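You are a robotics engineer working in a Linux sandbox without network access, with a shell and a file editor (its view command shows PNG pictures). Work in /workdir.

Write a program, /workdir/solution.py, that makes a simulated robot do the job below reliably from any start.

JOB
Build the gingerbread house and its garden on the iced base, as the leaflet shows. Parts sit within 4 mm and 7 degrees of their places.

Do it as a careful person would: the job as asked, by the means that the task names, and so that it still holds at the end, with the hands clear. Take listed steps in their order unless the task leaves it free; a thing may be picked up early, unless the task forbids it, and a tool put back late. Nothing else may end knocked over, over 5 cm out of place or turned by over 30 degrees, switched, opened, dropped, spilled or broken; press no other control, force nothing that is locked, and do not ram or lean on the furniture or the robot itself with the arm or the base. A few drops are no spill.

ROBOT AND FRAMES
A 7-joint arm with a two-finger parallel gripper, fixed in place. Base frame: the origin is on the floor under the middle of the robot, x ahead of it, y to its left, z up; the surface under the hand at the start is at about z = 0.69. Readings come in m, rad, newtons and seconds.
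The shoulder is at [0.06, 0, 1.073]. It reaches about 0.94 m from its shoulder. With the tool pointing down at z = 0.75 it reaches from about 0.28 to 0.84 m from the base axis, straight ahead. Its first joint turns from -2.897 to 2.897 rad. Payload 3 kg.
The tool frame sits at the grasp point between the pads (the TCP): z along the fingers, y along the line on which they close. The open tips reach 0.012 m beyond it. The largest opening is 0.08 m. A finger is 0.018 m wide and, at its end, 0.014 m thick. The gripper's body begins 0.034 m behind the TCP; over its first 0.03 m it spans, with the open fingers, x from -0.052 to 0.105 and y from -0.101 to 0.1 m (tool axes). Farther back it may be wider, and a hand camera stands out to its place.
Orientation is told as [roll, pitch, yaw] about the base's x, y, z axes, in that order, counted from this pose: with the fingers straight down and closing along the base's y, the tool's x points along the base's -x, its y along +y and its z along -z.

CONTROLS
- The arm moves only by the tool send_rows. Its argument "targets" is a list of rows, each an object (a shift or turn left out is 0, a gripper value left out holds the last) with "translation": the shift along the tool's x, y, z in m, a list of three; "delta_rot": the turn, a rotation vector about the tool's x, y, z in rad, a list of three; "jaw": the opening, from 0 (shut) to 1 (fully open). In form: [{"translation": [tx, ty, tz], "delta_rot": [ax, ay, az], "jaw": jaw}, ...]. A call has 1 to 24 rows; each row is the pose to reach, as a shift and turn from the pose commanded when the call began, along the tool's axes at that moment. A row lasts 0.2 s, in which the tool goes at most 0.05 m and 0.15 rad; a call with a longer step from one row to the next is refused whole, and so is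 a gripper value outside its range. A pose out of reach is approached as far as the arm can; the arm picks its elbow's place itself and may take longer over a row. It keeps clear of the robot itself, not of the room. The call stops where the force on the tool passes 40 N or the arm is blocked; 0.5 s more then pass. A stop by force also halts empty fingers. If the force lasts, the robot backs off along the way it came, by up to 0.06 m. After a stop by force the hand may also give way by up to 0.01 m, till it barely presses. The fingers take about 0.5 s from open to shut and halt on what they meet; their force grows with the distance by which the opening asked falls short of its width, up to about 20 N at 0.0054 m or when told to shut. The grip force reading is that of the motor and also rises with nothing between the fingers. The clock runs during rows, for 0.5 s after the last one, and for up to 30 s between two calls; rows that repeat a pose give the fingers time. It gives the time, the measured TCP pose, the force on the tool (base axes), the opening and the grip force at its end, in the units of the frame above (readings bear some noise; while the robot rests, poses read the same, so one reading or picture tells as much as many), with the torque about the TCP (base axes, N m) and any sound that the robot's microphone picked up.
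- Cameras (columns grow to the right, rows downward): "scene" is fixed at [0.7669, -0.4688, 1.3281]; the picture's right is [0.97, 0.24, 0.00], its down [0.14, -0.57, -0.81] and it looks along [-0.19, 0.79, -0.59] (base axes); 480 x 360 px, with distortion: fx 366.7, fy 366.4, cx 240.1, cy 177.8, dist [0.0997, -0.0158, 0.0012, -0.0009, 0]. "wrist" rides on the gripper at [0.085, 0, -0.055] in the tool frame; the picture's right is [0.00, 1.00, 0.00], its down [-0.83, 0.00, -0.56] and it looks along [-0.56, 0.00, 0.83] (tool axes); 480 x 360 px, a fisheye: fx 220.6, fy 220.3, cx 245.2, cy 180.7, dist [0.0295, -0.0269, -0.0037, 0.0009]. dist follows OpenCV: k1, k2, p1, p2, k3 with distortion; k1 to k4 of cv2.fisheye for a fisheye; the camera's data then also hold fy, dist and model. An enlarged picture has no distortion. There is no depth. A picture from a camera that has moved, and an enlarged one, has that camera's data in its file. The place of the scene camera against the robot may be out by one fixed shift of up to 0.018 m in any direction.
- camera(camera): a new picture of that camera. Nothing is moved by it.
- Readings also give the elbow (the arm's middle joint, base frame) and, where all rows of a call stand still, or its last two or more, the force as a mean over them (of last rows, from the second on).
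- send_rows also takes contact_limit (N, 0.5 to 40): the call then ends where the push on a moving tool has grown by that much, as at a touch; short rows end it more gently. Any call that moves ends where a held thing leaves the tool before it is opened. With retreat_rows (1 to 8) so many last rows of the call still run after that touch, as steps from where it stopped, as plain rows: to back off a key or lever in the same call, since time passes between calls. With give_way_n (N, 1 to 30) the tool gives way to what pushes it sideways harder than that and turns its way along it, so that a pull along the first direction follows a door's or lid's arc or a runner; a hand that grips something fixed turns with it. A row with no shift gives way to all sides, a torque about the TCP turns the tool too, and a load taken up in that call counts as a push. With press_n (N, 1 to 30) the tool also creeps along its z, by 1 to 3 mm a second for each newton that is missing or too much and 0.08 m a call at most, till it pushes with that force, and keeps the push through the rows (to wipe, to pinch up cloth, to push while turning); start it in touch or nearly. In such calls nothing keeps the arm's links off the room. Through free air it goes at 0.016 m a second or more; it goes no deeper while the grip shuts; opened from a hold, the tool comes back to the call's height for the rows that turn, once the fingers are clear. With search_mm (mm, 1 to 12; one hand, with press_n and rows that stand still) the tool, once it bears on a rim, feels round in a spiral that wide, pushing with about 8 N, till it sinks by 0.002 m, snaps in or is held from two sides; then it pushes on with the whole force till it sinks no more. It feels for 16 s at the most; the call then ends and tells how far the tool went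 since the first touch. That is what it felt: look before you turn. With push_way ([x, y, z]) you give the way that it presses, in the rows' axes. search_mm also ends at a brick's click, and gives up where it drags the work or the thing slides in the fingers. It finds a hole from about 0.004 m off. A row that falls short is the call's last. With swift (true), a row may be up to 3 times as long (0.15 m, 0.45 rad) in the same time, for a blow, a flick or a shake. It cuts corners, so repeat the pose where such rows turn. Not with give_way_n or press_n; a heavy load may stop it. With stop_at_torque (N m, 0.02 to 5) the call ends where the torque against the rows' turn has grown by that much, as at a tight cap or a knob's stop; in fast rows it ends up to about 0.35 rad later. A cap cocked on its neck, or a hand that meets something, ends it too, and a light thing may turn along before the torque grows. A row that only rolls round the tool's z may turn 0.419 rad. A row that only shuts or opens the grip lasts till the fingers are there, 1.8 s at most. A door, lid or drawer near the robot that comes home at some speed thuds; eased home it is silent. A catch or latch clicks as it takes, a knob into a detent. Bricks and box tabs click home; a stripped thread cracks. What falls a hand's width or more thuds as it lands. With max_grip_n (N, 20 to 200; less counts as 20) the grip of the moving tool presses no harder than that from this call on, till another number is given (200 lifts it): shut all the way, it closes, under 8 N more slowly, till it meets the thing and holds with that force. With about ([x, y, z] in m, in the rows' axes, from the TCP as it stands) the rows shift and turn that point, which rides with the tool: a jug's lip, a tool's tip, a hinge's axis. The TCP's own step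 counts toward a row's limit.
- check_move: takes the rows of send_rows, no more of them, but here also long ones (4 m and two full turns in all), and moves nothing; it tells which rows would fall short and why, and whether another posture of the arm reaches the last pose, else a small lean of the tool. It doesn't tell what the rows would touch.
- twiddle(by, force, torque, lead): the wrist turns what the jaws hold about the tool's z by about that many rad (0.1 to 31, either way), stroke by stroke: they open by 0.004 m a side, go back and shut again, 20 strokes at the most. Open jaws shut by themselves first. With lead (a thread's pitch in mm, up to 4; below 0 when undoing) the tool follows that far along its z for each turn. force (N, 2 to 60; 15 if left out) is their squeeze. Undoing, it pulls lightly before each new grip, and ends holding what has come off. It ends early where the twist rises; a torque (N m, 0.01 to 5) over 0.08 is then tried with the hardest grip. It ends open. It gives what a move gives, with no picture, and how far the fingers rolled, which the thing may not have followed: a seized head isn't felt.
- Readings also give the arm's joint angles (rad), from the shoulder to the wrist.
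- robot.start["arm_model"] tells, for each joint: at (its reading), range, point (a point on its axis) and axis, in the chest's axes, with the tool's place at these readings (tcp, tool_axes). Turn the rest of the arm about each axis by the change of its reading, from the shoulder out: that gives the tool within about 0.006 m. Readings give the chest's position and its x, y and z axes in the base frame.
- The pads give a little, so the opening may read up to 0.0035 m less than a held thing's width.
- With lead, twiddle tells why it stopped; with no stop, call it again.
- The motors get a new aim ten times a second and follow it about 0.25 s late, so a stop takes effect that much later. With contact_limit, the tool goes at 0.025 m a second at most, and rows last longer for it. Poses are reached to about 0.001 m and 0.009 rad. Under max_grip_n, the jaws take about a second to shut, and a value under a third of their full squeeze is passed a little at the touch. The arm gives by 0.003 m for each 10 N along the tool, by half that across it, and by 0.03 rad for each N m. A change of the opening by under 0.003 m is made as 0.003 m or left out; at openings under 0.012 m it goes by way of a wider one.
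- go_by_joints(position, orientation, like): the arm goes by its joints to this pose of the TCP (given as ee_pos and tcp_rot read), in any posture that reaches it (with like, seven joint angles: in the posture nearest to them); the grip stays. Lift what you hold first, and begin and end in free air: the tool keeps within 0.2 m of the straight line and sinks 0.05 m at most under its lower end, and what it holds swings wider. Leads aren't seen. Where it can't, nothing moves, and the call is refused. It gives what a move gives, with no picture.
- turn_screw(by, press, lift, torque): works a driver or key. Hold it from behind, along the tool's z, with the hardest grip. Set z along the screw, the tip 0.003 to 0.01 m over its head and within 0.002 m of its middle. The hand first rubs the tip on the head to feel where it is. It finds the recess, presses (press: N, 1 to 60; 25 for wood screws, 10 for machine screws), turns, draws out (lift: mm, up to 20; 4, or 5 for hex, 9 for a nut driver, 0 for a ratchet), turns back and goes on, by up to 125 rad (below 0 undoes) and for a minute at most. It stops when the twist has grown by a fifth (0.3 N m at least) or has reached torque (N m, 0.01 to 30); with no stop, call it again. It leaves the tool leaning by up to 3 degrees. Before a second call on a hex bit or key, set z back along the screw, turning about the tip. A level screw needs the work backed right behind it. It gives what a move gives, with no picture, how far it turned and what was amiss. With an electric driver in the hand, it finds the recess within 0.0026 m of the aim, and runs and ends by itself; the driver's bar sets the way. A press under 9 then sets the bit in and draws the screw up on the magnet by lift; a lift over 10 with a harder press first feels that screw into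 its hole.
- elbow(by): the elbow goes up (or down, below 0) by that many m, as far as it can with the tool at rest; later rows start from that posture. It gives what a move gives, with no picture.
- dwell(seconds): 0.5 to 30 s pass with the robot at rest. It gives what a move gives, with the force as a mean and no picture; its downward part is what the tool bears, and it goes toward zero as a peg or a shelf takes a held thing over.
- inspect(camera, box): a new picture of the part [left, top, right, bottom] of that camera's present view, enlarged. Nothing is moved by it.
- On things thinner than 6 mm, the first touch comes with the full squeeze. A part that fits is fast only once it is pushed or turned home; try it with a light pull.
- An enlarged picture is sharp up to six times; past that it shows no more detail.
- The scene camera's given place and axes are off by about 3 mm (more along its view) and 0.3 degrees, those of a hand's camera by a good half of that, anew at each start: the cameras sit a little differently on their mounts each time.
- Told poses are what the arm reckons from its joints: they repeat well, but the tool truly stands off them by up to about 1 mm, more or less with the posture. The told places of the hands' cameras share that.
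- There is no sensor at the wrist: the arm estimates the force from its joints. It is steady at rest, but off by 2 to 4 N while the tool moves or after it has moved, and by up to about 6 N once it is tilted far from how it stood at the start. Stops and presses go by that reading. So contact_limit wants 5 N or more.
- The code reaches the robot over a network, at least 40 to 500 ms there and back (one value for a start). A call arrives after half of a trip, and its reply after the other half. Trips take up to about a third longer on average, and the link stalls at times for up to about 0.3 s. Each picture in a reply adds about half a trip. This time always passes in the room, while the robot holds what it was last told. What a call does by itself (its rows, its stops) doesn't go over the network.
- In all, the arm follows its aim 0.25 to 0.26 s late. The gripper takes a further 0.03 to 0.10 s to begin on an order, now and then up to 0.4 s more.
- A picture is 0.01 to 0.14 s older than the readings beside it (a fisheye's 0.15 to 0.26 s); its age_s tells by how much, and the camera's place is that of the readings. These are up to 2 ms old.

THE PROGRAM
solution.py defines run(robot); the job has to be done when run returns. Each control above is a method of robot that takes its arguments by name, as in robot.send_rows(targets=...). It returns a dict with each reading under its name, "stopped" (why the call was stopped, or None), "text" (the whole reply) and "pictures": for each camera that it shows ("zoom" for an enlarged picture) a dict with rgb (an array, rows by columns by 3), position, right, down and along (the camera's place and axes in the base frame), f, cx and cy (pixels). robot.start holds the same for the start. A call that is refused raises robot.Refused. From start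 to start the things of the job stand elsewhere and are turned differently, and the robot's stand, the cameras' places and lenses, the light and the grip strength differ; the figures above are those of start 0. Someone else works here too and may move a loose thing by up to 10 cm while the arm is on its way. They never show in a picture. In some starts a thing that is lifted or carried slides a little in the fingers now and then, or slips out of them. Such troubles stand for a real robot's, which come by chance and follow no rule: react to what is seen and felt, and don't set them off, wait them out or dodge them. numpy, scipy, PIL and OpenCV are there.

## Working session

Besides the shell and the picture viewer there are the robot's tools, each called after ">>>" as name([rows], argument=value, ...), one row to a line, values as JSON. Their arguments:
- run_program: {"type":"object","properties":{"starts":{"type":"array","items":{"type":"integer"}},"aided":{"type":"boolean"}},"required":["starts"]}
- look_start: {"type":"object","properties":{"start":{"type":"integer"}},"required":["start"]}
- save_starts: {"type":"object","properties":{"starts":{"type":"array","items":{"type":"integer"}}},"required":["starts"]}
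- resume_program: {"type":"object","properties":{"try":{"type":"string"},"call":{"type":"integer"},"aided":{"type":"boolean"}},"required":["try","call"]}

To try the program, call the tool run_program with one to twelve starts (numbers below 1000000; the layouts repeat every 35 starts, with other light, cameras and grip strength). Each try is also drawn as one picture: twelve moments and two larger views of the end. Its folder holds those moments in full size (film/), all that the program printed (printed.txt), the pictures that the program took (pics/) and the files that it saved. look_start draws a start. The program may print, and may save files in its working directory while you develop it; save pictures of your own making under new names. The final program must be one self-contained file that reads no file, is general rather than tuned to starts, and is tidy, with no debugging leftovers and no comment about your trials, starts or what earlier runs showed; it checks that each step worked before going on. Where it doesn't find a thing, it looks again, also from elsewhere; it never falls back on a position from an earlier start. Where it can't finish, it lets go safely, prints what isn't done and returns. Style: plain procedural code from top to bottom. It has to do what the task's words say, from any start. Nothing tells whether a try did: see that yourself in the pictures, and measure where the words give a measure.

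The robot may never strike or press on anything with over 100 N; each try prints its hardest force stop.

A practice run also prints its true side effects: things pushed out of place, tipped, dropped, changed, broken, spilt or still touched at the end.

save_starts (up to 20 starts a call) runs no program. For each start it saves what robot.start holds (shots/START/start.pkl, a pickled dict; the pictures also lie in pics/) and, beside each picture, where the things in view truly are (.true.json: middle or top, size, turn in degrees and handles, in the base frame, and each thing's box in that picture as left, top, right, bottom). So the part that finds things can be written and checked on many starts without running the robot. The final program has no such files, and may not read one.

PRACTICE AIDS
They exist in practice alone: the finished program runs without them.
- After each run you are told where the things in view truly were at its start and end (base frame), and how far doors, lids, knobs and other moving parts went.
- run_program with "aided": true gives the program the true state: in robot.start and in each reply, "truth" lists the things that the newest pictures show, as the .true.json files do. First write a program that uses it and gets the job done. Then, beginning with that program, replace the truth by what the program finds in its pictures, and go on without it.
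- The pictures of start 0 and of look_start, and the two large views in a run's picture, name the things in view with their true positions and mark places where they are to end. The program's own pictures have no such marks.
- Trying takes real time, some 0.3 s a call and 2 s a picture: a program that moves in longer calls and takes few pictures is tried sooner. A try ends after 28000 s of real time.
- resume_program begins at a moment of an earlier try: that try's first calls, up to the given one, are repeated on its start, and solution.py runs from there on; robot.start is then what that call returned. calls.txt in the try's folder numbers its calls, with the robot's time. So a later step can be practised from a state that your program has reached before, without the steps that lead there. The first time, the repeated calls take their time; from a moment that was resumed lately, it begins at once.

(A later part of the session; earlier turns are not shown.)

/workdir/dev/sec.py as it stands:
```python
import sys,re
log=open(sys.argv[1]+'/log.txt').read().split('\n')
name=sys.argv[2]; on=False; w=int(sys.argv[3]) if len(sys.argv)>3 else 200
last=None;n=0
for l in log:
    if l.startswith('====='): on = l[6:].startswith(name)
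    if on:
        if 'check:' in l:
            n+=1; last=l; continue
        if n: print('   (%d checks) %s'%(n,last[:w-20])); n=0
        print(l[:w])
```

```bash
cd /workdir; python3 dev/sec.py runs/016_start17 'left post'; for s in 2 7 15 16 17 8; do echo "### $s"; python3 dev/sec.py runs/016_start$s 'door' 170; done
```

```text
===== left post 0 1885.4
plan 1 4.8 [7.3 7.3] 10 [ 0.  0. 42.] [866. -32. 744.  -0. -30.   0.] [463. 147. 749.  75. -30.  -0.] final
look 1 [(0.98, array([ 0.36,  0.15,  0.  , -0.  ,  0.  , -7.  ]))]
plan 1 4.8 [7.3 7.3] 10 [ 0.  0. 42.] [866. -32. 744.  -0. -30.   0.] [463. 147. 749.  75. -30.  -0.] final
there 0.95 64
grip [-0.32 -0.15 -0.15 -3.   -3.    3.  ] 9.1 [0.056, 1.155, -0.091, 1.304, 0.38, 0.169, -0.307]
DROPPED in row 8
LOST 1917.8 [113. -60. 120.]
post [0.08, 0.08, 0.07, 0.06]
post [0.08, 0.08]
post [0.09, 0.08]
===== left post 1 2044.1
plan 1 8.5 [7.3 7.3] 10 [ 0.  0. 42.] [912.  13. 744.   5. -30.   0.] [463. 147. 749.  75. -30.  -0.] final
look 1 [(0.97, array([ 0.53,  0.32,  0.  , -0.  , -0.  , 91.  ]))]
plan 1 7.7 [7.3 7.3] 10 [ 0.  0. 42.] [911.  14. 744.  10. -30.   0.] [463. 147. 749.  75. -30.  -0.] final
there 0.86 63
grip [-0.02  0.33  0.19 -1.   -1.   -2.  ] 9.2 [0.164, 1.365, -0.251, 0.901, 0.644, 0.419, -0.534]
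carried 9.2 [-0.112, 0.358, 0.438, 2.532, 1.58, 0.295, -2.564]
base [-0.26 -1.19  0.   -0.   -0.    3.  ] 128 159
  #1263 send_rows: stopped in row 14: the force on the tool changed by as much  {}
lower (0, 0) [ 0.2 -0.1  0.1] True [0.0, 0.4, 0.6] 9.2
unwind [-0.13  0.36  0.41  2.54  1.59  0.31 -2.61] [ 458.  130. 1060.] [-0.199, -0.499, 0.351, 2.635, 0.836, 0.946, -1.677]
unwound [ 459.  130. 1072.] [0.314, -0.386, 0.002, 2.47, 0.002, 1.059, -0.789]
base [ 0.12 -0.05  0.   -0.    0.   -1.  ] 171 175
stands 2 0.94 137 2.4
RESULT left post dropped True
### 2
===== door 0 281.0
   (5 checks)   #212 check: row 3, 5, 6, 7 (row 3: joint 5, 6 at its end (1 is at the shoulder); short by 0.00
no plan 5
stops []
unwind [ 0.74  0.39 -0.36  2.27 -0.18  0.34  1.01] [ 596.  196. 1060.] [0.771, -0.003, -0.379, 2.155, -0.264, 0.827, 0.99]
unwound [ 455.  144. 1073.] [0.347, -0.384, 0.003, 2.468, 0.0, 1.059, -0.791]
look 1 [(0.93, array([ 1.26,  0.83,  0.  , -0.  , -0.  , 40.  ]))]
plan 1 20.3 [10.   5.8] 28 [ 0. 11. 34.] [461. 456. 736. 225.  30.   0.] [490. 193. 741. 225.  30.   0.] final
there 0.95 92
grip [ 0.46  0.24 -0.43 -5.    5.   -0.  ] 26.9 [0.567, 0.803, 0.164, 1.855, -2.182, 0.068, -1.107]
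DROPPED in row 7
LOST 322.5 [-88.  -8. 171.]
unwind [ 0.84  0.17 -0.48  2.4  -1.88 -0.29 -1.57] [ 457.  285. 1059.] [1.477, 0.01, -0.955, 2.063, -2.876, -0.574, -0.449]
unwound [ 401.  245. 1072.] [0.618, -0.387, 0.005, 2.473, -0.002, 1.056, -0.784]
door [0.55, 0.52, 0.5, 0.43, 0.43, 0.42, 0.4, 0.4]
found [[  -0.73    0.04    0.68 -227.73]
 [   0.68    0.17    0.72  -67.32]
 [  -0.09    0.99   -0.15   -4.94]]
===== door 1 355.1
unwind [ 0.6   0.18  0.46  2.36 -0.93  0.92 -0.79] [ 364.  380. 1061.] [0.59, -0.147, 0.485, 2.293, -0.604, 1.114, -1.169]
unwound [ 322.  328. 1073.] [0.88, -0.387, 0.014, 2.471, 0.009, 1.058, -0.789]
look 4 [(0.83, array([  -2.48,    6.91,    0.4 ,  122.  ,   75.  , -195.  ])), (0.5, array([ -0.64,  -0.05,   1.62, -79.  ,  80.  , 189.  ]))]
no plan 0
no plan 0
stops [30.5, 34.5, 32.0, 46.1, 35.1]
no plan 0
no plan 0
no plan 0
no plan 0
no plan 0
===== door 2 386.9
RESULT door dropped False
### 7
===== door 0 272.2
   (5 checks)   #200 check: row 5, 6, 7 (row 5: joint 5 at its end (1 is at the shoulder); short by 0.085 m an
no plan 5
stops []
unwind [-0.57  0.34 -0.08  2.31 -0.42  0.29  0.97] [ 509. -333. 1060.] [-0.576, -0.051, -0.03, 2.22, -0.223, 0.77, 0.761]
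unwound [ 398. -250. 1073.] [-0.604, -0.386, -0.033, 2.471, -0.01, 1.058, -0.773]
look 1 [(0.85, array([ 1.16,  0.51, -0.  , -0.  ,  0.  , 57.  ]))]
plan 1 23.3 [10.   8.2] 28 [ 0. 11. 38.] [598. -55. 740. 180.  30.   0.] [ 433. -260.  745.  180.   30.    0.] final
there 0.62 90
grip [-0.3   0.05  0.06  1.    2.   -4.  ] 26.700000000000003 [-0.625, 0.742, 0.387, 2.04, -2.574, 0.112, -0.984]
DROPPED in row 4
LOST 315.2 [-177.   71.  175.]
unwind [-0.24  0.2  -0.13  2.24 -2.34 -0.28 -1.1 ] [ 553.  -83. 1057.] [0.176, 0.038, -0.445, 2.032, -2.869, -0.569, -0.461]
unwound [ 474.  -70. 1073.] [-0.155, -0.386, -0.01, 2.47, -0.005, 1.063, -0.782]
door [0.31, 0.3, 0.29, 0.24, 0.24, 0.23, 0.21, 0.19]
found [[ 1.    0.06 -0.02 23.96]
 [-0.02 -0.01 -1.   27.73]
 [-0.06  1.   -0.01  1.97]]
===== door 1 346.9
unwind [-0.11  0.21  0.37  2.33 -0.93  0.91 -0.81] [ 556.   50. 1061.] [-0.105, -0.103, 0.387, 2.257, -0.641, 1.126, -1.154]
unwound [ 478.   42. 1073.] [0.098, -0.386, 0.005, 2.47, -0.003, 1.058, -0.78]
look 4 [(0.06, array([-2.38,  2.87, -6.15, 29.  , 73.  , 17.  ])), (0.02, array([  3.32,  15.85,   0.55,  93.  , -41.  , -39.  ]))]
door [0.32, 0.28, 0.26, 0.26, 0.25, 0.25, 0.23, 0.23]
found [[ -0.38  -0.93  -0.01 -32.14]
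 [  0.91  -0.37  -0.19 -17.28]
 [  0.17  -0.08   0.98   2.31]]
===== door 2 402.3
unwind [ 0.07  0.25 -0.22  2.27 -0.79  0.84 -0.92] [ 558. -147. 1059.] [0.084, -0.035, -0.185, 2.185, -0.677, 1.15, -1.15]
unwound [ 462. -119. 1073.] [-0.291, -0.389, 0.005, 2.473, 0.003, 1.058, -0.785]
look 4 [(0.23, array([   5.77,    4.78,    8.73,   18.  , -147.  , -233.  ])), (0.26, array([  1.16,   4.31,  -9.57, -41.  , -73.  , 300.  ]))]
door [0.3, 0.25, 0.25, 0.24, 0.24, 0.23, 0.19, 0.19]
found [[ -0.77  -0.64   0.    27.41]
 [  0.64  -0.77   0.    24.19]
 [  0.     0.     1.   -18.  ]]
===== door 3 457.6
no plan 0
no plan 0
stops [31.3, 31.4, 35.7, 35.3, 34.0, 55.0, 49.0]
no plan 0
no plan 0
no plan 0
no plan 0
no plan 0
no plan 0
no plan 0
unwind [-0.18  0.06  0.14  2.51 -0.86  0.86 -0.78] [ 489.  -88. 1060.] [-0.218, -0.265, 0.225, 2.426, -0.606, 1.15, -1.121]
unwound [ 471.  -85. 1073.] [-0.199, -0.389, -0.005, 2.473, -0.002, 1.056, -0.782]
look 1 [(0.16, array([  1.5 ,  -2.99,   0.  ,  -0.  ,   0.  , 385.  ]))]
door [0.43, 0.34, 0.31, 0.3, 0.26, 0.25, 0.24, 0.22]
found [[ -0.71  -0.69   0.15  26.61]
 [ -0.67   0.72   0.18 -25.31]
 [ -0.23   0.03  -0.97  55.99]]
===== door 4 509.8
unwind [ 0.04  0.24 -0.2   2.27 -0.79  0.84 -0.92] [ 555. -154. 1059.] [0.052, -0.035, -0.169, 2.185, -0.675, 1.157, -1.152]
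unwound [ 461. -125. 1073.] [-0.304, -0.389, 0.0, 2.473, 0.002, 1.058, -0.785]
look 4 [(0.17, array([  -5.48,    0.8 ,    7.39,   85.  ,  384.  , -269.  ])), (0.16, array([ -5.06,  -1.22,  -4.1 ,  28.  , 119.  , 318.  ]))]
door [0.3, 0.29, 0.27, 0.25, 0.23, 0.21, 0.21, 0.19]
found [[  0.81  -0.57   0.14 -26.78]
 [ -0.52  -0.81  -0.25 -15.88]
 [  0.26   0.13  -0.96  60.7 ]]
===== door 5 564.9
unwind [-0.55  0.17  0.37  2.38 -0.91  0.9  -0.8 ] [ 514. -158. 1060.] [-0.524, -0.15, 0.374, 2.306, -0.616, 1.127, -1.152]
unwound [ 457. -138. 1074.] [-0.342, -0.387, 0.007, 2.47, 0.005, 1.059, -0.789]
look 4 [(0.15, array([  -4.56,   -1.97,    1.49,  -51.  ,  293.  , -364.  ])), (0.14, array([ -7.01,  -0.91,  -1.73,  85.  , 148.  , 407.  ]))]
door [0.24, 0.2, 0.19, 0.19, 0.18, 0.18, 0.17, 0.16]
door [0.7, 0.67, 0.59, 0.54, 0.32, 0.31, 0.29, 0.25]
found [[   0.59    0.1     0.8  -205.07]
 [   0.8    -0.19   -0.57   97.43]
 [   0.09    0.98   -0.19   -4.59]]
RESULT door dropped False
### 15
===== door 0 283.9
plan 1 17.2 [10.   5.8] 28 [ 0. 11. 34.] [497. 490. 736. 222.  30.  -0.] [525. 227. 741. 225.  30.  -0.] final
look 1 [(0.84, array([-0.4 ,  0.98, -0.  ,  0.  ,  0.  , 43.  ]))]
plan 1 16.5 [10.   5.8] 28 [ 0. 11. 34.] [497. 489. 736. 225.  30.  -0.] [525. 227. 741. 225.  30.  -0.] final
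there 0.9 92
grip [-0.46  0.35 -0.03  6.   -3.   -3.  ] 26.700000000000003 [0.417, 0.911, 0.323, 1.766, -1.813, 0.141, -1.597]
DROPPED in row 11
LOST 310.3 [ -0. -87. 171.]
unwind [-1.12  0.35  1.28  2.63 -1.1   0.   -2.76] [ 498.  200. 1060.] [-1.653, 0.747, 2.004, 2.594, -0.895, 0.559, -2.93]
unwound [ 442.  175. 1073.] [0.429, -0.386, 0.002, 2.47, -0.003, 1.059, -0.785]
door [0.7, 0.43, 0.42, 0.4, 0.39, 0.38, 0.37, 0.34]
found [[ -0.03  -1.     0.01  43.06]
 [  0.02   0.01   1.   -27.28]
 [ -1.     0.03   0.02  -3.6 ]]
===== door 1 340.1
unwind [ 0.44  0.17  0.44  2.38 -0.92  0.91 -0.78] [ 421.  317. 1061.] [0.445, -0.162, 0.457, 2.313, -0.602, 1.115, -1.161]
unwound [ 375.  278. 1073.] [0.702, -0.387, 0.019, 2.47, 0.01, 1.059, -0.789]
look 4 [(0.45, array([  5.49,  -0.19,  -0.61, -14.  ,  71.  ,  41.  ])), (0.46, array([ -5.34,   0.4 ,   2.66,   9.  , -67.  , -42.  ]))]
no plan 0
no plan 0
stops [29.9, 29.9, 33.7, 20.8, 30.8, 42.0, 23.0]
no plan 0
no plan 0
no plan 0
no plan 0
no plan 0
no plan 0
no plan 0
===== door 2 371.6
RESULT door dropped False
### 16
===== door 0 344.9
   (5 checks)   #262 check: row 3, 4, 6 (row 3: joint 7 at its end (1 is at the shoulder); short by 0.017 m an
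no plan 5
stops []
unwind [ 0.51  0.46 -0.12  2.09 -0.34  0.44  1.14] [ 630.  232. 1059.] [0.501, 0.131, -0.075, 1.983, -0.25, 0.874, 1.009]
unwound [ 449.  158. 1073.] [0.389, -0.389, -0.003, 2.471, 0.0, 1.058, -0.787]
look 1 [(0.84, array([ 0.54,  0.72, -0.  ,  0.  ,  0.  , 54.  ]))]
plan 1 17.3 [10.   5.8] 28 [ 0. 11. 34.] [496. 491. 736. 225.  30.  -0.] [525. 229. 741. 225.  30.  -0.] final
there 0.9 92
grip [ 0.32  0.05 -0.07  1.   -4.   -1.  ] 26.599999999999998 [0.665, 0.881, 0.038, 1.74, -1.717, -0.019, -1.518]
DROPPED in row 2
LOST 386.8 [-205.   99.  172.]
   (1 checks)   #286 check: row 3, 4 (row 3: joint 7 at its end (1 is at the shoulder); short by 0.003 m and 1
door [0.31, 0.27, 0.26, 0.26, 0.24, 0.22, 0.17, 0.16]
found [[ -0.32  -0.01   0.95 -11.06]
 [  0.95   0.     0.32 -26.07]
 [ -0.01   1.     0.01  -7.41]]
===== door 1 410.3
unwind [ 1.12  0.5   0.07  1.87 -0.83  0.95 -1.03] [ 378.  549. 1060.] [1.087, 0.283, 0.126, 1.78, -0.7, 1.196, -1.246]
unwound [ 270.  364. 1072.] [1.059, -0.386, -0.012, 2.471, -0.003, 1.058, -0.778]
look 4 [(0.0, array([ 0.,  0.,  0.,  0., -0., -0.])), (0.0, array([ 0.,  0.,  0.,  0., -0.,  0.]))]
door [0.49, 0.46, 0.38, 0.37, 0.34, 0.33, 0.33, 0.32]
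found [[ -0.57  -0.82   0.05 -33.85]
 [ -0.82   0.56  -0.11   2.16]
 [  0.07  -0.1   -0.99  38.38]]
===== door 2 462.9
unwind [ 0.76  0.25  0.14  2.25 -0.88  0.9  -0.87] [ 443.  356. 1062.] [0.745, -0.03, 0.185, 2.175, -0.668, 1.147, -1.161]
unwound [ 368.  285. 1073.] [0.742, -0.391, 0.005, 2.475, 0.002, 1.054, -0.787]
look 4 [(0.36, array([ -24.57,    9.74,  -14.49,  165.  ,  500.  , -568.  ])), (0.35, array([  -5.17,   -5.68,   12.06, -171.  ,  289.  ,  193.  ]))]
door [0.5, 0.45, 0.41, 0.4, 0.38, 0.38, 0.36, 0.35]
found [[ -0.25  -0.97   0.04 -24.7 ]
 [ -0.97   0.25  -0.05  27.8 ]
 [  0.04  -0.05  -1.    39.72]]
===== door 3 516.6
unwind [ 0.59  0.38  0.35  2.09 -0.94  0.98 -0.89] [ 465.  402. 1059.] [0.56, 0.113, 0.407, 2.014, -0.717, 1.178, -1.173]
unwound [ 358.  295. 1073.] [0.764, -0.389, 0.014, 2.473, 0.007, 1.058, -0.796]
look 4 [(0.34, array([  -4.6 ,    0.78,  -14.92,  -10.  ,  287.  , -264.  ])), (0.26, array([-10.01,  -0.65,   9.98,  10.  , 229.  , 249.  ]))]
door [0.6, 0.6, 0.45, 0.4, 0.38, 0.36, 0.34, 0.31]
found [[  0.12   0.99   0.05 -25.61]
 [  0.99  -0.12   0.01  24.89]
 [  0.02   0.04  -1.    39.92]]
===== door 4 570.2
unwind [ 0.7   0.37  0.23  2.08 -0.9   0.95 -0.92] [ 470.  402. 1060.] [0.667, 0.12, 0.286, 2.0, -0.703, 1.175, -1.182]
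unwound [ 360.  293. 1073.] [0.759, -0.391, 0.012, 2.475, 0.005, 1.054, -0.794]
look 4 [(0.33, array([   1.86,    1.1 ,  -11.29,   73.  , -211.  , -153.  ])), (0.21, array([  12.21,   -0.52,    7.85,  -41.  , -309.  ,  182.  ]))]
door [0.58, 0.44, 0.43, 0.42, 0.41, 0.39, 0.38, 0.38]
found [[ -0.08   0.99   0.08 -29.11]
 [  1.     0.08   0.03  23.84]
 [  0.03   0.08  -1.    39.55]]
===== door 5 624.1
unwind [ 0.72  0.36  0.2   2.09 -0.89  0.95 -0.92] [ 466.  397. 1060.] [0.695, 0.103, 0.258, 2.019, -0.696, 1.171, -1.182]
unwound [ 360.  293. 1073.] [0.742, -0.391, 0.031, 2.475, 0.014, 1.056, -0.796]
look 4 [(0.28, array([ -3.53,   3.44,   0.28,  32.  , -36.  ,  94.  ])), (0.25, array([   0.99,   -3.15,    3.97, -133.  ,   79.  , -100.  ]))]
door [0.41, 0.4, 0.39, 0.38, 0.34, 0.33, 0.33, 0.31]
found [[ -0.99  -0.01  -0.1  -33.2 ]
 [ -0.1    0.     0.99  -5.86]
 [ -0.01   1.    -0.01   2.33]]
RESULT door dropped False
### 17
===== door 0 319.9
plan 1 17.4 [10.   5.8] 28 [ 0. 11. 34.] [332. 416. 736.  48.  30.  -0.] [525. 158. 741. 225.  30.   0.] final
look 1 [(0.0, array([ 0.,  0.,  0.,  0., -0., -0.]))]
door [0.48, 0.27, 0.27, 0.23, 0.23, 0.22, 0.2, 0.2]
found [[  -1.     -0.09    0.   -203.64]
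 [   0.09   -1.     -0.    110.8 ]
 [   0.     -0.      1.    -18.  ]]
===== door 1 349.9
plan 1 18.3 [10.   5.8] 28 [ 0. 11. 34.] [498. 420. 736. 220.  30.   0.] [525. 158. 741. 225.  30.   0.] final
look 1 [(0.88, array([ 0.93,  0.75,  0.  , -0.  , -0.  , 92.  ]))]
plan 1 18.4 [10.   5.8] 28 [ 0. 11. 34.] [497. 419. 736. 225.  30.   0.] [525. 158. 741. 225.  30.   0.] final
there 0.7 91
grip [ 0.31  0.12 -0.56  7.    3.   -4.  ] 26.700000000000003 [1.063, 0.874, -0.471, 2.08, -0.843, -0.457, -2.21]
DROPPED in row 9
LOST 377.1 [-28. -62. 170.]
unwind [-1.29  0.41  1.36  2.66 -1.14  0.02 -2.82] [ 496.  169. 1060.] [-1.742, 0.817, 2.014, 2.632, -0.902, 0.583, -2.991]
unwound [ 451.  152. 1073.] [0.36, -0.389, 0.01, 2.475, 0.005, 1.054, -0.791]
door [0.49, 0.41, 0.38, 0.38, 0.36, 0.35, 0.35, 0.35]
found [[ -0.64  -0.77  -0.   -32.96]
 [  0.77  -0.64   0.    20.22]
 [ -0.    -0.     1.   -18.  ]]
===== door 2 412.5
no plan 0
no plan 0
stops [15.4, 16.2, 20.5, 17.7, 16.0, 32.3, 20.3]
no plan 0
no plan 0
no plan 0
no plan 0
no plan 0
no plan 0
no plan 0
unwind [ 0.39  0.13  0.44  2.42 -0.9   0.9  -0.79] [ 425.  289. 1060.] [0.407, -0.204, 0.449, 2.353, -0.579, 1.117, -1.175]
unwound [ 389.  260. 1073.] [0.654, -0.387, 0.014, 2.47, 0.009, 1.061, -0.791]
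look 1 [(0.0, array([ 0.,  0., -0.,  0., -0., -0.]))]
door [0.33, 0.29, 0.27, 0.24, 0.23, 0.22, 0.2, 0.2]
found [[  0.33   0.94   0.   -33.32]
 [  0.94  -0.33  -0.01  22.88]
 [ -0.01   0.    -1.    40.14]]
===== door 3 470.7
unwind [ 0.96  0.26 -0.12  2.24 -0.82  0.86 -0.91] [ 466.  338. 1061.] [0.944, -0.016, -0.068, 2.164, -0.684, 1.145, -1.155]
unwound [ 383.  269. 1073.] [0.684, -0.386, 0.009, 2.471, 0.003, 1.058, -0.787]
look 4 [(0.22, array([  -3.6 ,    7.51,   -7.05,   49.  ,  267.  , -272.  ])), (0.15, array([  0.53,   6.5 ,  14.19,   8.  ,  10.  , 305.  ]))]
door [0.4, 0.39, 0.38, 0.37, 0.36, 0.32, 0.29, 0.29]
found [[ -1.    -0.     0.   -35.51]
 [  0.    -0.     1.   -17.47]
 [ -0.     1.     0.    -5.88]]
===== door 4 531.3
unwind [ 0.59  0.26  0.25  2.24 -0.9   0.92 -0.86] [ 468.  332. 1061.] [0.569, -0.021, 0.293, 2.168, -0.668, 1.141, -1.164]
unwound [ 385.  265. 1073.] [0.665, -0.391, 0.019, 2.477, 0.003, 1.052, -0.789]
look 4 [(0.23, array([ -2.31,  12.91,   6.15, -27.  ,  20.  , -55.  ])), (0.2, array([   5.81,   10.46,   11.99,   83.  , -122.  ,  -39.  ]))]
door [0.3, 0.3, 0.25, 0.25, 0.24, 0.23, 0.22, 0.22]
found [[  0.03  -0.97  -0.23  35.23]
 [ -0.98   0.02  -0.19 -16.78]
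 [  0.19   0.23  -0.95  47.1 ]]
===== door 5 592.7
unwind [ 0.84  0.19 -0.    2.33 -0.84  0.87 -0.86] [ 445.  317. 1060.] [0.836, -0.089, 0.042, 2.246, -0.661, 1.152, -1.141]
unwound [ 384.  268. 1073.] [0.686, -0.389, 0.005, 2.475, 0.0, 1.054, -0.782]
look 4 [(0.32, array([   3.78,   -2.73,    6.65,  160.  , -106.  ,   29.  ])), (0.22, array([  -3.45,   -2.45,   -5.16,    3.  ,   28.  , -210.  ]))]
door [0.38, 0.35, 0.33, 0.31, 0.29, 0.28, 0.27, 0.26]
found [[  0.29  -0.95  -0.06  32.7 ]
 [ -0.95  -0.3    0.05 -14.41]
 [ -0.07   0.04  -1.    39.45]]
RESULT door dropped False
### 8
===== door 0 272.6
plan 1 17.7 [10.   5.8] 28 [ 0. 11. 34.] [533. 384. 736. 222.  30.   0.] [560. 122. 741. 225.  30.   0.] final
look 1 [(0.81, array([ 0.95,  0.91,  0.  , -0.  , -0.  , 47.  ]))]
plan 1 16.9 [10.   5.8] 28 [ 0. 11. 34.] [532. 384. 736. 225.  30.   0.] [560. 122. 741. 225.  30.   0.] final
there 0.57 92
grip [-0.08 -0.23  0.5  -4.    1.    4.  ] 26.700000000000003 [0.101, 0.888, 0.442, 1.881, -2.1, 0.126, -1.539]
DROPPED in row 0
LOST 299.5 [-205.   99.  103.]
unwind [ 0.16  0.52  0.34  2.16 -1.53 -0.01 -1.97] [ 520.  373. 1060.] [-0.995, 0.265, 1.66, 2.313, -0.499, 0.367, -2.902]
unwound [ 386.  264. 1073.] [0.67, -0.386, 0.01, 2.47, 0.003, 1.061, -0.787]
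door [0.32, 0.21, 0.2, 0.16, 0.07, 0.04, 0.02, 0.0]
found [[  0.34   0.94  -0.1  -38.65]
 [ -0.17  -0.04  -0.98  27.5 ]
 [ -0.92   0.35   0.15 -10.07]]
===== door 1 330.1
unwind [ 0.65  0.43  0.42  2.02 -0.98  1.01 -0.9 ] [ 423.  462. 1060.] [0.609, 0.166, 0.485, 1.955, -0.745, 1.194, -1.176]
unwound [ 320.  330. 1074.] [0.883, -0.389, 0.021, 2.473, 0.009, 1.056, -0.792]
look 4 [(0.39, array([ -2.31,  -2.39,   0.09, -23.  , 267.  , -54.  ])), (0.46, array([ -7.07,  -0.37,   3.29,  42.  , 150.  ,  46.  ]))]
no plan 0
no plan 0
stops []
===== door 2 358.6
RESULT door dropped False
```

```bash
cd /workdir; f() { python3 dev/sec.py runs/016_start$1 "$2" 190 | grep -vE "^(unwind|unwound|carried|base|lower)" | uniq -c | sed 's/^ *1 //'; }; f 15 'yellow gumdrop'; f 16 'yellow gumdrop'; f 16 'purple gumdrop'
```

```text
===== yellow gumdrop 0 1046.6
plan 1 6.7 [7.9 6.7] 17 [-4.  0. 25.] [441. 478. 727.  25. -24.   0.] [506. 208. 732.  45. -24.   0.] final
look 1 [(0.98, array([ -0.33,  -0.48,  -0.  ,   0.  ,   0.  , -37.  ]))]
plan 1 6.8 [6.5 6.7] 17 [-4.  0. 25.] [441. 478. 727.  23. -24.   0.] [506. 208. 732.  45. -24.   0.] final
there 0.82 103
grip [-0.07  0.41 -0.81  4.    2.    2.  ] 16.5 [1.323, 0.829, -0.356, 2.108, 0.148, -0.082, 0.571]
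DROPPED in row 6
LOST 1103.8 [-136.  -11.  164.]
yellow gumdrop [0.9, 0.9, 0.72, 0.72, 0.58, 0.45, 0.21]
found [[  -0.7    -0.71    0.02 -180.93]
 [   0.71   -0.7     0.04   24.37]
 [  -0.02    0.04    1.     -8.3 ]]
===== yellow gumdrop 1 1125.9
look 4 [(0.71, array([  1.06,  -0.04,   0.29,  26.  , -58.  ,  61.  ])), (0.76, array([  2.29,  -0.28,   2.36,  37.  , -23.  , -37.  ]))]
no plan 0
stops [23.2, 17.6, 26.3, 29.7, 29.1, 15.3, 21.5, 25.8, 6.2, 26.0, 29.9, 15.4, 24.2, 6.4]
      2 no plan 0
plan 1 17.6 [9.9 6.2] 17 [-7.  0.  0.] [461. 427. 739. 107.  60.   0.] [700. -94. 718.  90. -29.   0.] STATION
there 0.83 100
grip [ 0.04  0.   -0.53  4.    1.   -2.  ] 16.5 [0.995, 1.112, 0.073, 1.3, -0.745, 1.625, -0.487]
stands 2 0.77 196 3.5
===== yellow gumdrop 2 1222.3
look 4 [(0.68, array([  0.71,  -0.65,  -2.4 , -22.  , -85.  , -55.  ])), (0.76, array([  3.06,  -0.21,   3.01,   6.  , -28.  ,  15.  ]))]
no plan 0
stops [22.8, 17.3, 26.7, 30.1, 28.7, 15.7, 21.8, 25.4, 5.9, 26.3, 30.3, 15.8, 23.8, 6.3]
      2 no plan 0
plan 1 12.6 [4.7 6.2] 17 [-7.  0. 25.] [700. -93. 718. -89.  31.   1.] [700. -69. 718.  90.  29.   0.] STATION
there 0.78 89
grip [ 0.25  0.35 -0.97 -2.   -2.    3.  ] 16.5 [-0.394, 0.944, 0.171, 1.602, 0.525, 0.819, 0.878]
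stands 2 0.75 243 1.5
===== yellow gumdrop 3 1317.5
look 4 [(0.63, array([-1.66,  0.39,  0.46, 20.  , 75.  , 52.  ])), (0.59, array([  0.77,  -0.36,   0.33, -26.  , 140.  ,  58.  ]))]
no plan 0
stops [22.8, 17.3, 26.7, 30.1, 28.7, 15.7, 21.8, 25.4, 5.9, 26.3, 30.3, 15.8, 23.8, 6.3]
      2 no plan 0
plan 1 15.6 [5.1 6.2] 17 [-7.  0. 12.] [700. -81. 718.  88. -11.   3.] [700. -82. 717.  90. -15.   0.] STATION
there 0.99 97
grip [-0.3  -0.54  0.66 -4.   -1.   -1.  ] 16.8 [-0.635, 0.998, 0.522, 1.665, -0.422, 0.703, -1.508]
stands 2 0.72 217 1.9
===== yellow gumdrop 4 1404.5
look 4 [(0.78, array([ -1.17,  -0.53,   0.64,  -4.  ,  47.  , -15.  ])), (0.61, array([ -0.33,  -0.79,   0.23, -19.  , 147.  , -11.  ]))]
no plan 0
stops [22.8, 17.3, 26.7, 30.1, 28.7, 15.7, 21.8, 25.4, 5.9, 26.3, 30.3, 15.8, 23.8, 6.3]
      2 no plan 0
plan 1 10.9 [4.7 6.2] 17 [-7.  0. 25.] [701. -68. 718.  90.  32.  -1.] [700. -69. 718.  90.  29.   0.] STATION
there 0.6 94
grip [-0.47  0.05  0.09 -2.   -2.    1.  ] 16.8 [-0.079, 0.901, 0.079, 1.681, -0.958, 0.792, -0.826]
stands 2 0.76 201 2.3
===== yellow gumdrop 5 1492.6
look 4 [(0.74, array([ -2.63,   0.81,   1.19,   5.  , 101.  , -77.  ])), (0.62, array([  0.2 ,   0.18,  -0.36, -21.  , 158.  ,  62.  ]))]
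no plan 0
stops [22.8, 17.3, 26.7, 30.1, 28.7, 15.7, 21.8, 25.4, 5.9, 26.3, 30.3, 15.8, 23.8, 6.3]
      2 no plan 0
plan 1 16.9 [4.8 6.2] 17 [-7.  0. 12.] [699. -80. 719.  91.  -9.  -4.] [700. -82. 717.  90. -15.   0.] STATION
there 0.99 118
grip [-0.35  0.01 -0.05 -4.   -0.    7.  ] 16.8 [-0.651, 0.96, 0.504, 1.777, -0.492, 0.504, -1.48]
stands 2 0.74 221 2.0
RESULT yellow gumdrop dropped False
===== yellow gumdrop 0 1859.3
plan 1 7.0 [6.7 6.8] 17 [-4.  0. 25.] [216. 336. 727. 160. -24.   0.] [505. 210. 732.  45. -24.   0.] final
look 1 [(0.98, array([-0.28, -0.57,  0.  , -0.  ,  0.  , 37.  ]))]
plan 1 6.8 [9.9 6.8] 17 [-4.  0. 25.] [216. 335. 727. 147. -24.   0.] [505. 210. 732.  45. -24.   0.] final
there 0.79 100
grip [-0.34  0.45 -0.57 -4.    2.    0.  ] 16.7 [0.183, 0.635, 0.724, 2.702, 0.304, 0.021, -2.056]
DROPPED in row 18
LOST 1890.5 [ -0. -93.  50.]
yellow gumdrop [0.88, 0.87, 0.7, 0.68, 0.5, 0.44, 0.24, 0.17]
found [[ -0.67   0.69   0.27  -5.36]
 [  0.72   0.69   0.01 -91.99]
 [ -0.17   0.2   -0.96  19.41]]
===== yellow gumdrop 1 1920.0
look 4 [(0.7, array([ -0.75,  -0.34,  -0.03, -18.  ,  88.  , 233.  ])), (0.68, array([ 0.44,  0.42,  2.24, 21.  , 79.  , 82.  ]))]
no plan 0
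stops [22.7, 17.2, 26.4, 29.8, 28.9, 15.3, 21.4, 25.7, 6.0, 26.3, 30.3, 15.7, 24.3, 6.5]
      2 no plan 0
plan 1 32.0 [4.8 6.2] 17 [-7.  0.  0.] [502. 207. 740. -70.  53.  22.] [700. -92. 718.  90. -29.   0.] STATION
there 0.8 102
grip [-0.1   0.04 -0.25  7.   -5.   -1.  ] 16.6 [-0.12, 0.649, 0.326, 2.299, 1.653, 0.744, -0.035]
stands 2 0.78 203 7.1
yellow gumdrop [0.97, 0.87, 0.68, 0.65, 0.58, 0.55, 0.54, 0.48]
found [[   0.74    0.04    0.67  325.65]
 [   0.67   -0.04   -0.74 -149.18]
 [  -0.      1.     -0.05   -8.56]]
===== yellow gumdrop 2 2044.7
look 4 [(0.77, array([  0.74,  -0.55,  -0.52, -54.  , -12.  , -48.  ])), (0.73, array([  1.14,  -1.11,   1.24, -54.  ,   6.  ,  47.  ]))]
no plan 0
stops [22.5, 17.0, 26.6, 30.0, 28.7, 15.6, 21.6, 25.5, 5.9, 26.6, 30.5, 15.9, 24.1, 6.3]
      2 no plan 0
plan 1 24.4 [6.5 7.9] 29 [ 0.  7. 14.] [695. -74. 717. 177.  -3.   0.] [701. -78. 717.  -0.   0.  -0.] STATION
there 0.73 105
grip [-0.22  0.1   0.22 -1.   -3.    1.  ] 27.7 [-0.646, 1.0, 0.572, 1.691, -0.763, 0.75, -2.754]
stands 2 0.74 200 2.4
===== yellow gumdrop 3 2140.9
look 4 [(0.79, array([  1.22,   1.78,  -0.05,  86.  , -35.  ,  49.  ])), (0.63, array([   2.13,   -2.07,    1.11, -172.  ,  -54.  ,   18.  ]))]
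no plan 0
stops [22.5, 17.0, 26.6, 30.1, 28.7, 15.6, 21.6, 25.4, 5.9, 26.6, 30.5, 15.9, 24.0, 6.3]
      2 no plan 0
plan 1 14.6 [5.5 6.2] 17 [-7.  0. 12.] [699. -80. 718.  89. -10.   3.] [700. -80. 717.  90. -15.   0.] STATION
there 0.99 109
grip [ 0.63  0.06  0.36  1.   -0.    1.  ] 16.7 [-0.641, 0.993, 0.527, 1.679, -0.459, 0.693, -1.484]
stands 2 0.72 205 1.1
===== yellow gumdrop 4 2235.0
look 4 [(0.0, array([ 0., -0.,  0.,  0., -0., -0.])), (0.0, array([ 0.,  0.,  0., -0., -0.,  0.]))]
yellow gumdrop [0.96, 0.84, 0.71, 0.7, 0.52, 0.5, 0.43, 0.38]
found [[  -0.99   -0.01   -0.12  355.37]
 [  -0.12    0.02    0.99 -101.48]
 [  -0.01    1.     -0.02  -10.45]]
===== yellow gumdrop 5 2280.4
look 4 [(0.77, array([ -0.23,   1.31,   0.46, -28.  ,  26.  ,   0.  ])), (0.6, array([ 1.49,  2.47,  0.06, 93.  , 20.  , 31.  ]))]
no plan 0
stops [22.5, 17.0, 26.6, 30.0, 28.7, 15.5, 21.6, 25.5, 5.9, 26.5, 30.5, 15.9, 24.1, 6.3]
      2 no plan 0
plan 1 12.8 [5.  6.2] 17 [-7.  0. 25.] [766. -27. 718.  53.  29.  -1.] [700. -67. 718.  90.  29.   0.] STATION
there 0.82 92
grip [ 0.12 -0.11 -0.55 -4.   -1.    2.  ] 16.7 [0.042, 1.257, 0.03, 0.944, -0.424, 1.299, -0.679]
stands 2 0.75 201 1.4
RESULT yellow gumdrop dropped False
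===== purple gumdrop 0 2369.8
plan 1 1.4 [9.9 7.5] 17 [ 0.  0. 25.] [562.  25. 727.  60. -12.   0.] [593. 163. 732.  75. -12.   0.] final
look 1 [(0.98, array([-0.46,  0.36,  0.  ,  0.  ,  0.  , -0.  ]))]
plan 1 1.1 [9.9 7.5] 17 [ 0.  0. 25.] [561.  25. 727.  60. -12.   0.] [593. 163. 732.  75. -12.   0.] final
there 0.96 113
grip [ 0.12  0.08  0.3   0.    3.   -2.  ] 16.6 [-0.405, 0.651, 0.346, 2.365, -0.218, 0.079, -0.965]
DROPPED in row 2
LOST 2392.0 [ 151. -155.   72.]
purple gumdrop [0.92, 0.91, 0.91, 0.72, 0.72, 0.5, 0.45, 0.36]
found [[   0.64    0.77    0.02  169.57]
 [   0.77   -0.64   -0.01 -185.36]
 [   0.      0.02   -1.      7.43]]
===== purple gumdrop 1 2417.2
look 4 [(0.66, array([ -0.48,   0.19,   0.08,  16.  ,  52.  , 217.  ])), (0.78, array([  1.08,  -0.12,   2.51, -13.  ,  50.  ,   3.  ]))]
plan 1 1.9 [9.9 7.5] 17 [ 0.  0. 25.] [560.  25. 727.  66. -13.  -3.] [593. 163. 732.  75. -12.   0.] final
there 0.89 108
grip [ 0.38  0.61 -0.08 -2.   -3.   -1.  ] 16.7 [-0.585, 0.707, 0.428, 2.339, -0.747, 0.075, -0.665]
  #1689 send_rows: stopped in row 7: the force on the tool changed by as much a {}
  #1696 send_rows: stopped in row 16: the force on the tool changed by as much  {}
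  #1700 send_rows: stopped in row 5: the force on the tool changed by as much a {}
  #1703 send_rows: stopped in row 5: the force on the tool changed by as much a {}
  #1706 send_rows: stopped in row 5: the force on the tool changed by as much a {}
  #1713 send_rows: stopped in row 5: the force on the tool changed by as much a {}
  #1720 send_rows: stopped in row 7: the force on the tool changed by as much a {}
  #1727 send_rows: stopped in row 4: the force on the tool changed by as much a {}
  #1730 send_rows: stopped in row 4: the force on the tool changed by as much a {}
  #1737 send_rows: stopped in row 7: the force on the tool changed by as much a {}
  #1744 send_rows: stopped in row 5: the force on the tool changed by as much a {}
  #1751 send_rows: stopped in row 7: the force on the tool changed by as much a {}
  #1754 send_rows: stopped in row 6: the force on the tool changed by as much a {}
  #1761 send_rows: stopped in row 6: the force on the tool changed by as much a {}
  #1768 send_rows: stopped in row 6: the force on the tool changed by as much a {}
NOT IN
  #1776 send_rows: stopped in row 5: the force on the tool changed by as much a {}
  #1780 send_rows: stopped in row 17: the force on the tool changed by as much  {}
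  #1787 send_rows: stopped in row 5: the force on the tool changed by as much a {}
  #1791 send_rows: stopped in row 7: the force on the tool changed by as much a {}
  #1798 send_rows: stopped in row 6: the force on the tool changed by as much a {}
  #1803 send_rows: stopped in row 7: the force on the tool changed by as much a {}
  #1810 send_rows: stopped in row 5: the force on the tool changed by as much a {}
  #1813 send_rows: stopped in row 5: the force on the tool changed by as much a {}
  #1816 send_rows: stopped in row 9: the force on the tool changed by as much a {}
stands 2 0.42 138 13.6
purple gumdrop [0.57, 0.55, 0.32, 0.32, 0.29, 0.19, 0.14, 0.13]
found [[ -0.86  -0.49  -0.17 103.61]
 [ -0.5    0.87   0.01 -70.92]
 [  0.14   0.09  -0.99  40.93]]
===== purple gumdrop 2 2633.8
look 4 [(0.87, array([ -0.4 ,   0.1 ,   0.51, -27.  ,  23.  ,  -9.  ])), (0.89, array([ 1.61,  0.93,  1.97, 32.  , 27.  , 95.  ]))]
plan 1 2.1 [9.9 7.5] 17 [ 0.  0. 25.] [593. 153. 759. 125. -24.   1.] [591. 163. 732.  75. -12.   0.] final
there 0.97 106
grip [ 0.11 -0.78 -0.93  6.   -5.    4.  ] 16.6 [-0.557, 0.864, 0.74, 2.007, -0.3, 0.709, -1.876]
  #1876 send_rows: stopped in row 8: the force on the tool changed by as much a {}
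  #1880 send_rows: stopped in row 17: the force on the tool changed by as much  {}
  #1884 send_rows: stopped in row 5: the force on the tool changed by as much a {}
  #1887 send_rows: stopped in row 6: the force on the tool changed by as much a {}
  #1894 send_rows: stopped in row 6: the force on the tool changed by as much a {}
  #1898 send_rows: stopped in row 6: the force on the tool changed by as much a {}
  #1905 send_rows: stopped in row 5: the force on the tool changed by as much a {}
  #1908 send_rows: stopped in row 6: the force on the tool changed by as much a {}
  #1912 send_rows: stopped in row 7: the force on the tool changed by as much a {}
  #1919 send_rows: stopped in row 6: the force on the tool changed by as much a {}
  #1926 send_rows: stopped in row 4: the force on the tool changed by as much a {}
  #1933 send_rows: stopped in row 7: the force on the tool changed by as much a {}
  #1937 send_rows: stopped in row 6: the force on the tool changed by as much a {}
  #1940 send_rows: stopped in row 6: the force on the tool changed by as much a {}
  #1946 send_rows: stopped in row 6: the force on the tool changed by as much a {}
NOT IN
  #1954 send_rows: stopped in row 7: the force on the tool changed by as much a {}
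  #1958 send_rows: stopped in row 16: the force on the tool changed by as much  {}
  #1961 send_rows: stopped in row 5: the force on the tool changed by as much a {}
  #1964 send_rows: stopped in row 6: the force on the tool changed by as much a {}
  #1971 send_rows: stopped in row 6: the force on the tool changed by as much a {}
  #1978 send_rows: stopped in row 6: the force on the tool changed by as much a {}
  #1985 send_rows: stopped in row 6: the force on the tool changed by as much a {}
  #1989 send_rows: stopped in row 6: the force on the tool changed by as much a {}
  #1996 send_rows: stopped in row 6: the force on the tool changed by as much a {}
  #2002 send_rows: stopped in row 6: the force on the tool changed by as much a {}
  #2009 send_rows: stopped in row 6: the force on the tool changed by as much a {}
  #2013 send_rows: stopped in row 7: the force on the tool changed by as much a {}
  #2016 send_rows: stopped in row 6: the force on the tool changed by as much a {}
  #2023 send_rows: stopped in row 6: the force on the tool changed by as much a {}
  #2030 send_rows: stopped in row 6: the force on the tool changed by as much a {}
NOT IN
stands 2 0.78 205 21.3
purple gumdrop [0.65, 0.65, 0.46, 0.28, 0.27, 0.21, 0.15, 0.14]
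found [[ -0.28  -0.94  -0.17 118.27]
 [ -0.96   0.28   0.01 -70.56]
 [  0.03   0.17  -0.99  37.53]]
===== purple gumdrop 3 2901.9
look 4 [(0.86, array([ -0.15,  -0.06,  -0.18, -67.  ,  12.  , -69.  ])), (0.87, array([ 1.71,  1.72,  2.81, 64.  , 16.  , 97.  ]))]
plan 1 2.2 [9.9 7.5] 17 [ 0.  0. 25.] [604. 143. 756. 123. -25.   2.] [591. 163. 732.  75. -12.   0.] final
there 0.82 102
grip [ 0.55  0.25 -0.52  6.   -3.    2.  ] 16.7 [-0.569, 0.895, 0.737, 1.96, -0.286, 0.745, -1.887]
  #2101 send_rows: stopped in row 8: the force on the tool changed by as much a {}
  #2108 send_rows: stopped in row 17: the force on the tool changed by as much  {}
  #2114 send_rows: stopped in row 7: the force on the tool changed by as much a {}
  #2119 send_rows: stopped in row 7: the force on the tool changed by as much a {}
  #2122 send_rows: stopped in row 6: the force on the tool changed by as much a {}
  #2129 send_rows: stopped in row 4: the force on the tool changed by as much a {}
  #2136 send_rows: stopped in row 7: the force on the tool changed by as much a {}
  #2143 send_rows: stopped in row 7: the force on the tool changed by as much a {}
  #2150 send_rows: stopped in row 4: the force on the tool changed by as much a {}
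  #2157 send_rows: stopped in row 6: the force on the tool changed by as much a {}
  #2161 send_rows: stopped in row 7: the force on the tool changed by as much a {}
  #2164 send_rows: stopped in row 6: the force on the tool changed by as much a {}
  #2171 send_rows: stopped in row 7: the force on the tool changed by as much a {}
  #2178 send_rows: stopped in row 4: the force on the tool changed by as much a {}
  #2185 send_rows: stopped in row 6: the force on the tool changed by as much a {}
NOT IN
  #2193 send_rows: stopped in row 8: the force on the tool changed by as much a {}
  #2200 send_rows: stopped in row 16: the force on the tool changed by as much  {}
  #2205 send_rows: stopped in row 7: the force on the tool changed by as much a {}
  #2212 send_rows: stopped in row 6: the force on the tool changed by as much a {}
  #2216 send_rows: stopped in row 5: the force on the tool changed by as much a {}
  #2223 send_rows: stopped in row 4: the force on the tool changed by as much a {}
  #2228 send_rows: stopped in row 6: the force on the tool changed by as much a {}
  #2232 send_rows: stopped in row 6: the force on the tool changed by as much a {}
  #2235 send_rows: stopped in row 6: the force on the tool changed by as much a {}
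  #2238 send_rows: stopped in row 6: the force on the tool changed by as much a {}
  #2245 send_rows: stopped in row 6: the force on the tool changed by as much a {}
  #2251 send_rows: stopped in row 6: the force on the tool changed by as much a {}
  #2258 send_rows: stopped in row 6: the force on the tool changed by as much a {}
  #2265 send_rows: stopped in row 5: the force on the tool changed by as much a {}
  #2272 send_rows: stopped in row 6: the force on the tool changed by as much a {}
NOT IN
stands 2 0.94 158 6.2
===== purple gumdrop 4 3160.6
look 4 [(0.88, array([-3.08, -0.71,  0.15, -7.  ,  1.  , -1.  ])), (0.85, array([  5.22,  -0.6 ,   2.31,   2.  , -12.  , -17.  ]))]
plan 1 2.1 [9.9 7.5] 17 [ 0.  0. 25.] [606. 141. 755. 123. -25.   2.] [591. 163. 732.  75. -12.   0.] final
there 0.75 104
grip [-0.74  0.34 -0.55  0.    3.   -0.  ] 16.6 [-0.616, 0.932, 0.785, 1.953, -0.368, 0.759, -1.838]
  #2327 send_rows: stopped in row 7: the force on the tool changed by as much a {}
  #2334 send_rows: stopped in row 17: the force on the tool changed by as much  {}
  #2337 send_rows: stopped in row 6: the force on the tool changed by as much a {}
  #2340 send_rows: stopped in row 6: the force on the tool changed by as much a {}
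  #2347 send_rows: stopped in row 6: the force on the tool changed by as much a {}
  #2354 send_rows: stopped in row 6: the force on the tool changed by as much a {}
  #2361 send_rows: stopped in row 6: the force on the tool changed by as much a {}
  #2368 send_rows: stopped in row 6: the force on the tool changed by as much a {}
  #2375 send_rows: stopped in row 5: the force on the tool changed by as much a {}
  #2381 send_rows: stopped in row 6: the force on the tool changed by as much a {}
  #2388 send_rows: stopped in row 6: the force on the tool changed by as much a {}
  #2391 send_rows: stopped in row 6: the force on the tool changed by as much a {}
  #2398 send_rows: stopped in row 6: the force on the tool changed by as much a {}
  #2405 send_rows: stopped in row 6: the force on the tool changed by as much a {}
  #2409 send_rows: stopped in row 6: the force on the tool changed by as much a {}
NOT IN
  #2417 send_rows: stopped in row 7: the force on the tool changed by as much a {}
  #2424 send_rows: stopped in row 18: the force on the tool changed by as much  {}
  #2427 send_rows: stopped in row 4: the force on the tool changed by as much a {}
  #2434 send_rows: stopped in row 7: the force on the tool changed by as much a {}
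  #2438 send_rows: stopped in row 7: the force on the tool changed by as much a {}
  #2441 send_rows: stopped in row 6: the force on the tool changed by as much a {}
  #2447 send_rows: stopped in row 6: the force on the tool changed by as much a {}
  #2454 send_rows: stopped in row 7: the force on the tool changed by as much a {}
  #2458 send_rows: stopped in row 6: the force on the tool changed by as much a {}
  #2463 send_rows: stopped in row 7: the force on the tool changed by as much a {}
  #2466 send_rows: stopped in row 6: the force on the tool changed by as much a {}
  #2473 send_rows: stopped in row 6: the force on the tool changed by as much a {}
  #2480 send_rows: stopped in row 6: the force on the tool changed by as much a {}
  #2487 send_rows: stopped in row 6: the force on the tool changed by as much a {}
  #2494 send_rows: stopped in row 6: the force on the tool changed by as much a {}
NOT IN
stands 2 0.97 148 1.7
===== purple gumdrop 5 3410.2
look 4 [(0.87, array([-0.87,  0.37, -0.06,  6.  , -1.  , 77.  ])), (0.81, array([  3.03,   0.2 ,   2.62,  -6.  ,  -5.  , -66.  ]))]
plan 1 2.0 [9.9 7.5] 17 [ 0.  0. 25.] [606. 140. 755. 128. -26.   1.] [591. 163. 732.  75. -12.   0.] final
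there 0.7 111
grip [-0.2  -0.29 -0.67 -0.   -3.    1.  ] 16.7 [-0.614, 0.944, 0.791, 1.929, -0.386, 0.803, -1.897]
  #2543 send_rows: stopped in row 8: the force on the tool changed by as much a {}
  #2550 send_rows: stopped in row 17: the force on the tool changed by as much  {}
  #2553 send_rows: stopped in row 4: the force on the tool changed by as much a {}
  #2556 send_rows: stopped in row 6: the force on the tool changed by as much a {}
  #2560 send_rows: stopped in row 4: the force on the tool changed by as much a {}
  #2563 send_rows: stopped in row 4: the force on the tool changed by as much a {}
  #2568 send_rows: stopped in row 6: the force on the tool changed by as much a {}
  #2571 send_rows: stopped in row 6: the force on the tool changed by as much a {}
  #2574 send_rows: stopped in row 6: the force on the tool changed by as much a {}
  #2581 send_rows: stopped in row 6: the force on the tool changed by as much a {}
  #2588 send_rows: stopped in row 7: the force on the tool changed by as much a {}
  #2595 send_rows: stopped in row 6: the force on the tool changed by as much a {}
  #2601 send_rows: stopped in row 6: the force on the tool changed by as much a {}
  #2605 send_rows: stopped in row 7: the force on the tool changed by as much a {}
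  #2611 send_rows: stopped in row 7: the force on the tool changed by as much a {}
NOT IN
  #2619 send_rows: stopped in row 8: the force on the tool changed by as much a {}
  #2626 send_rows: stopped in row 18: the force on the tool changed by as much  {}
  #2629 send_rows: stopped in row 6: the force on the tool changed by as much a {}
  #2636 send_rows: stopped in row 5: the force on the tool changed by as much a {}
  #2643 send_rows: stopped in row 5: the force on the tool changed by as much a {}
  #2646 send_rows: stopped in row 6: the force on the tool changed by as much a {}
  #2651 send_rows: stopped in row 6: the force on the tool changed by as much a {}
  #2657 send_rows: stopped in row 6: the force on the tool changed by as much a {}
  #2664 send_rows: stopped in row 6: the force on the tool changed by as much a {}
  #2668 send_rows: stopped in row 6: the force on the tool changed by as much a {}
  #2675 send_rows: stopped in row 4: the force on the tool changed by as much a {}
  #2679 send_rows: stopped in row 6: the force on the tool changed by as much a {}
  #2682 send_rows: stopped in row 4: the force on the tool changed by as much a {}
  #2685 send_rows: stopped in row 7: the force on the tool changed by as much a {}
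  #2692 send_rows: stopped in row 5: the force on the tool changed by as much a {}
NOT IN
stands 2 0.97 151 2.0
RESULT purple gumdrop dropped False
```

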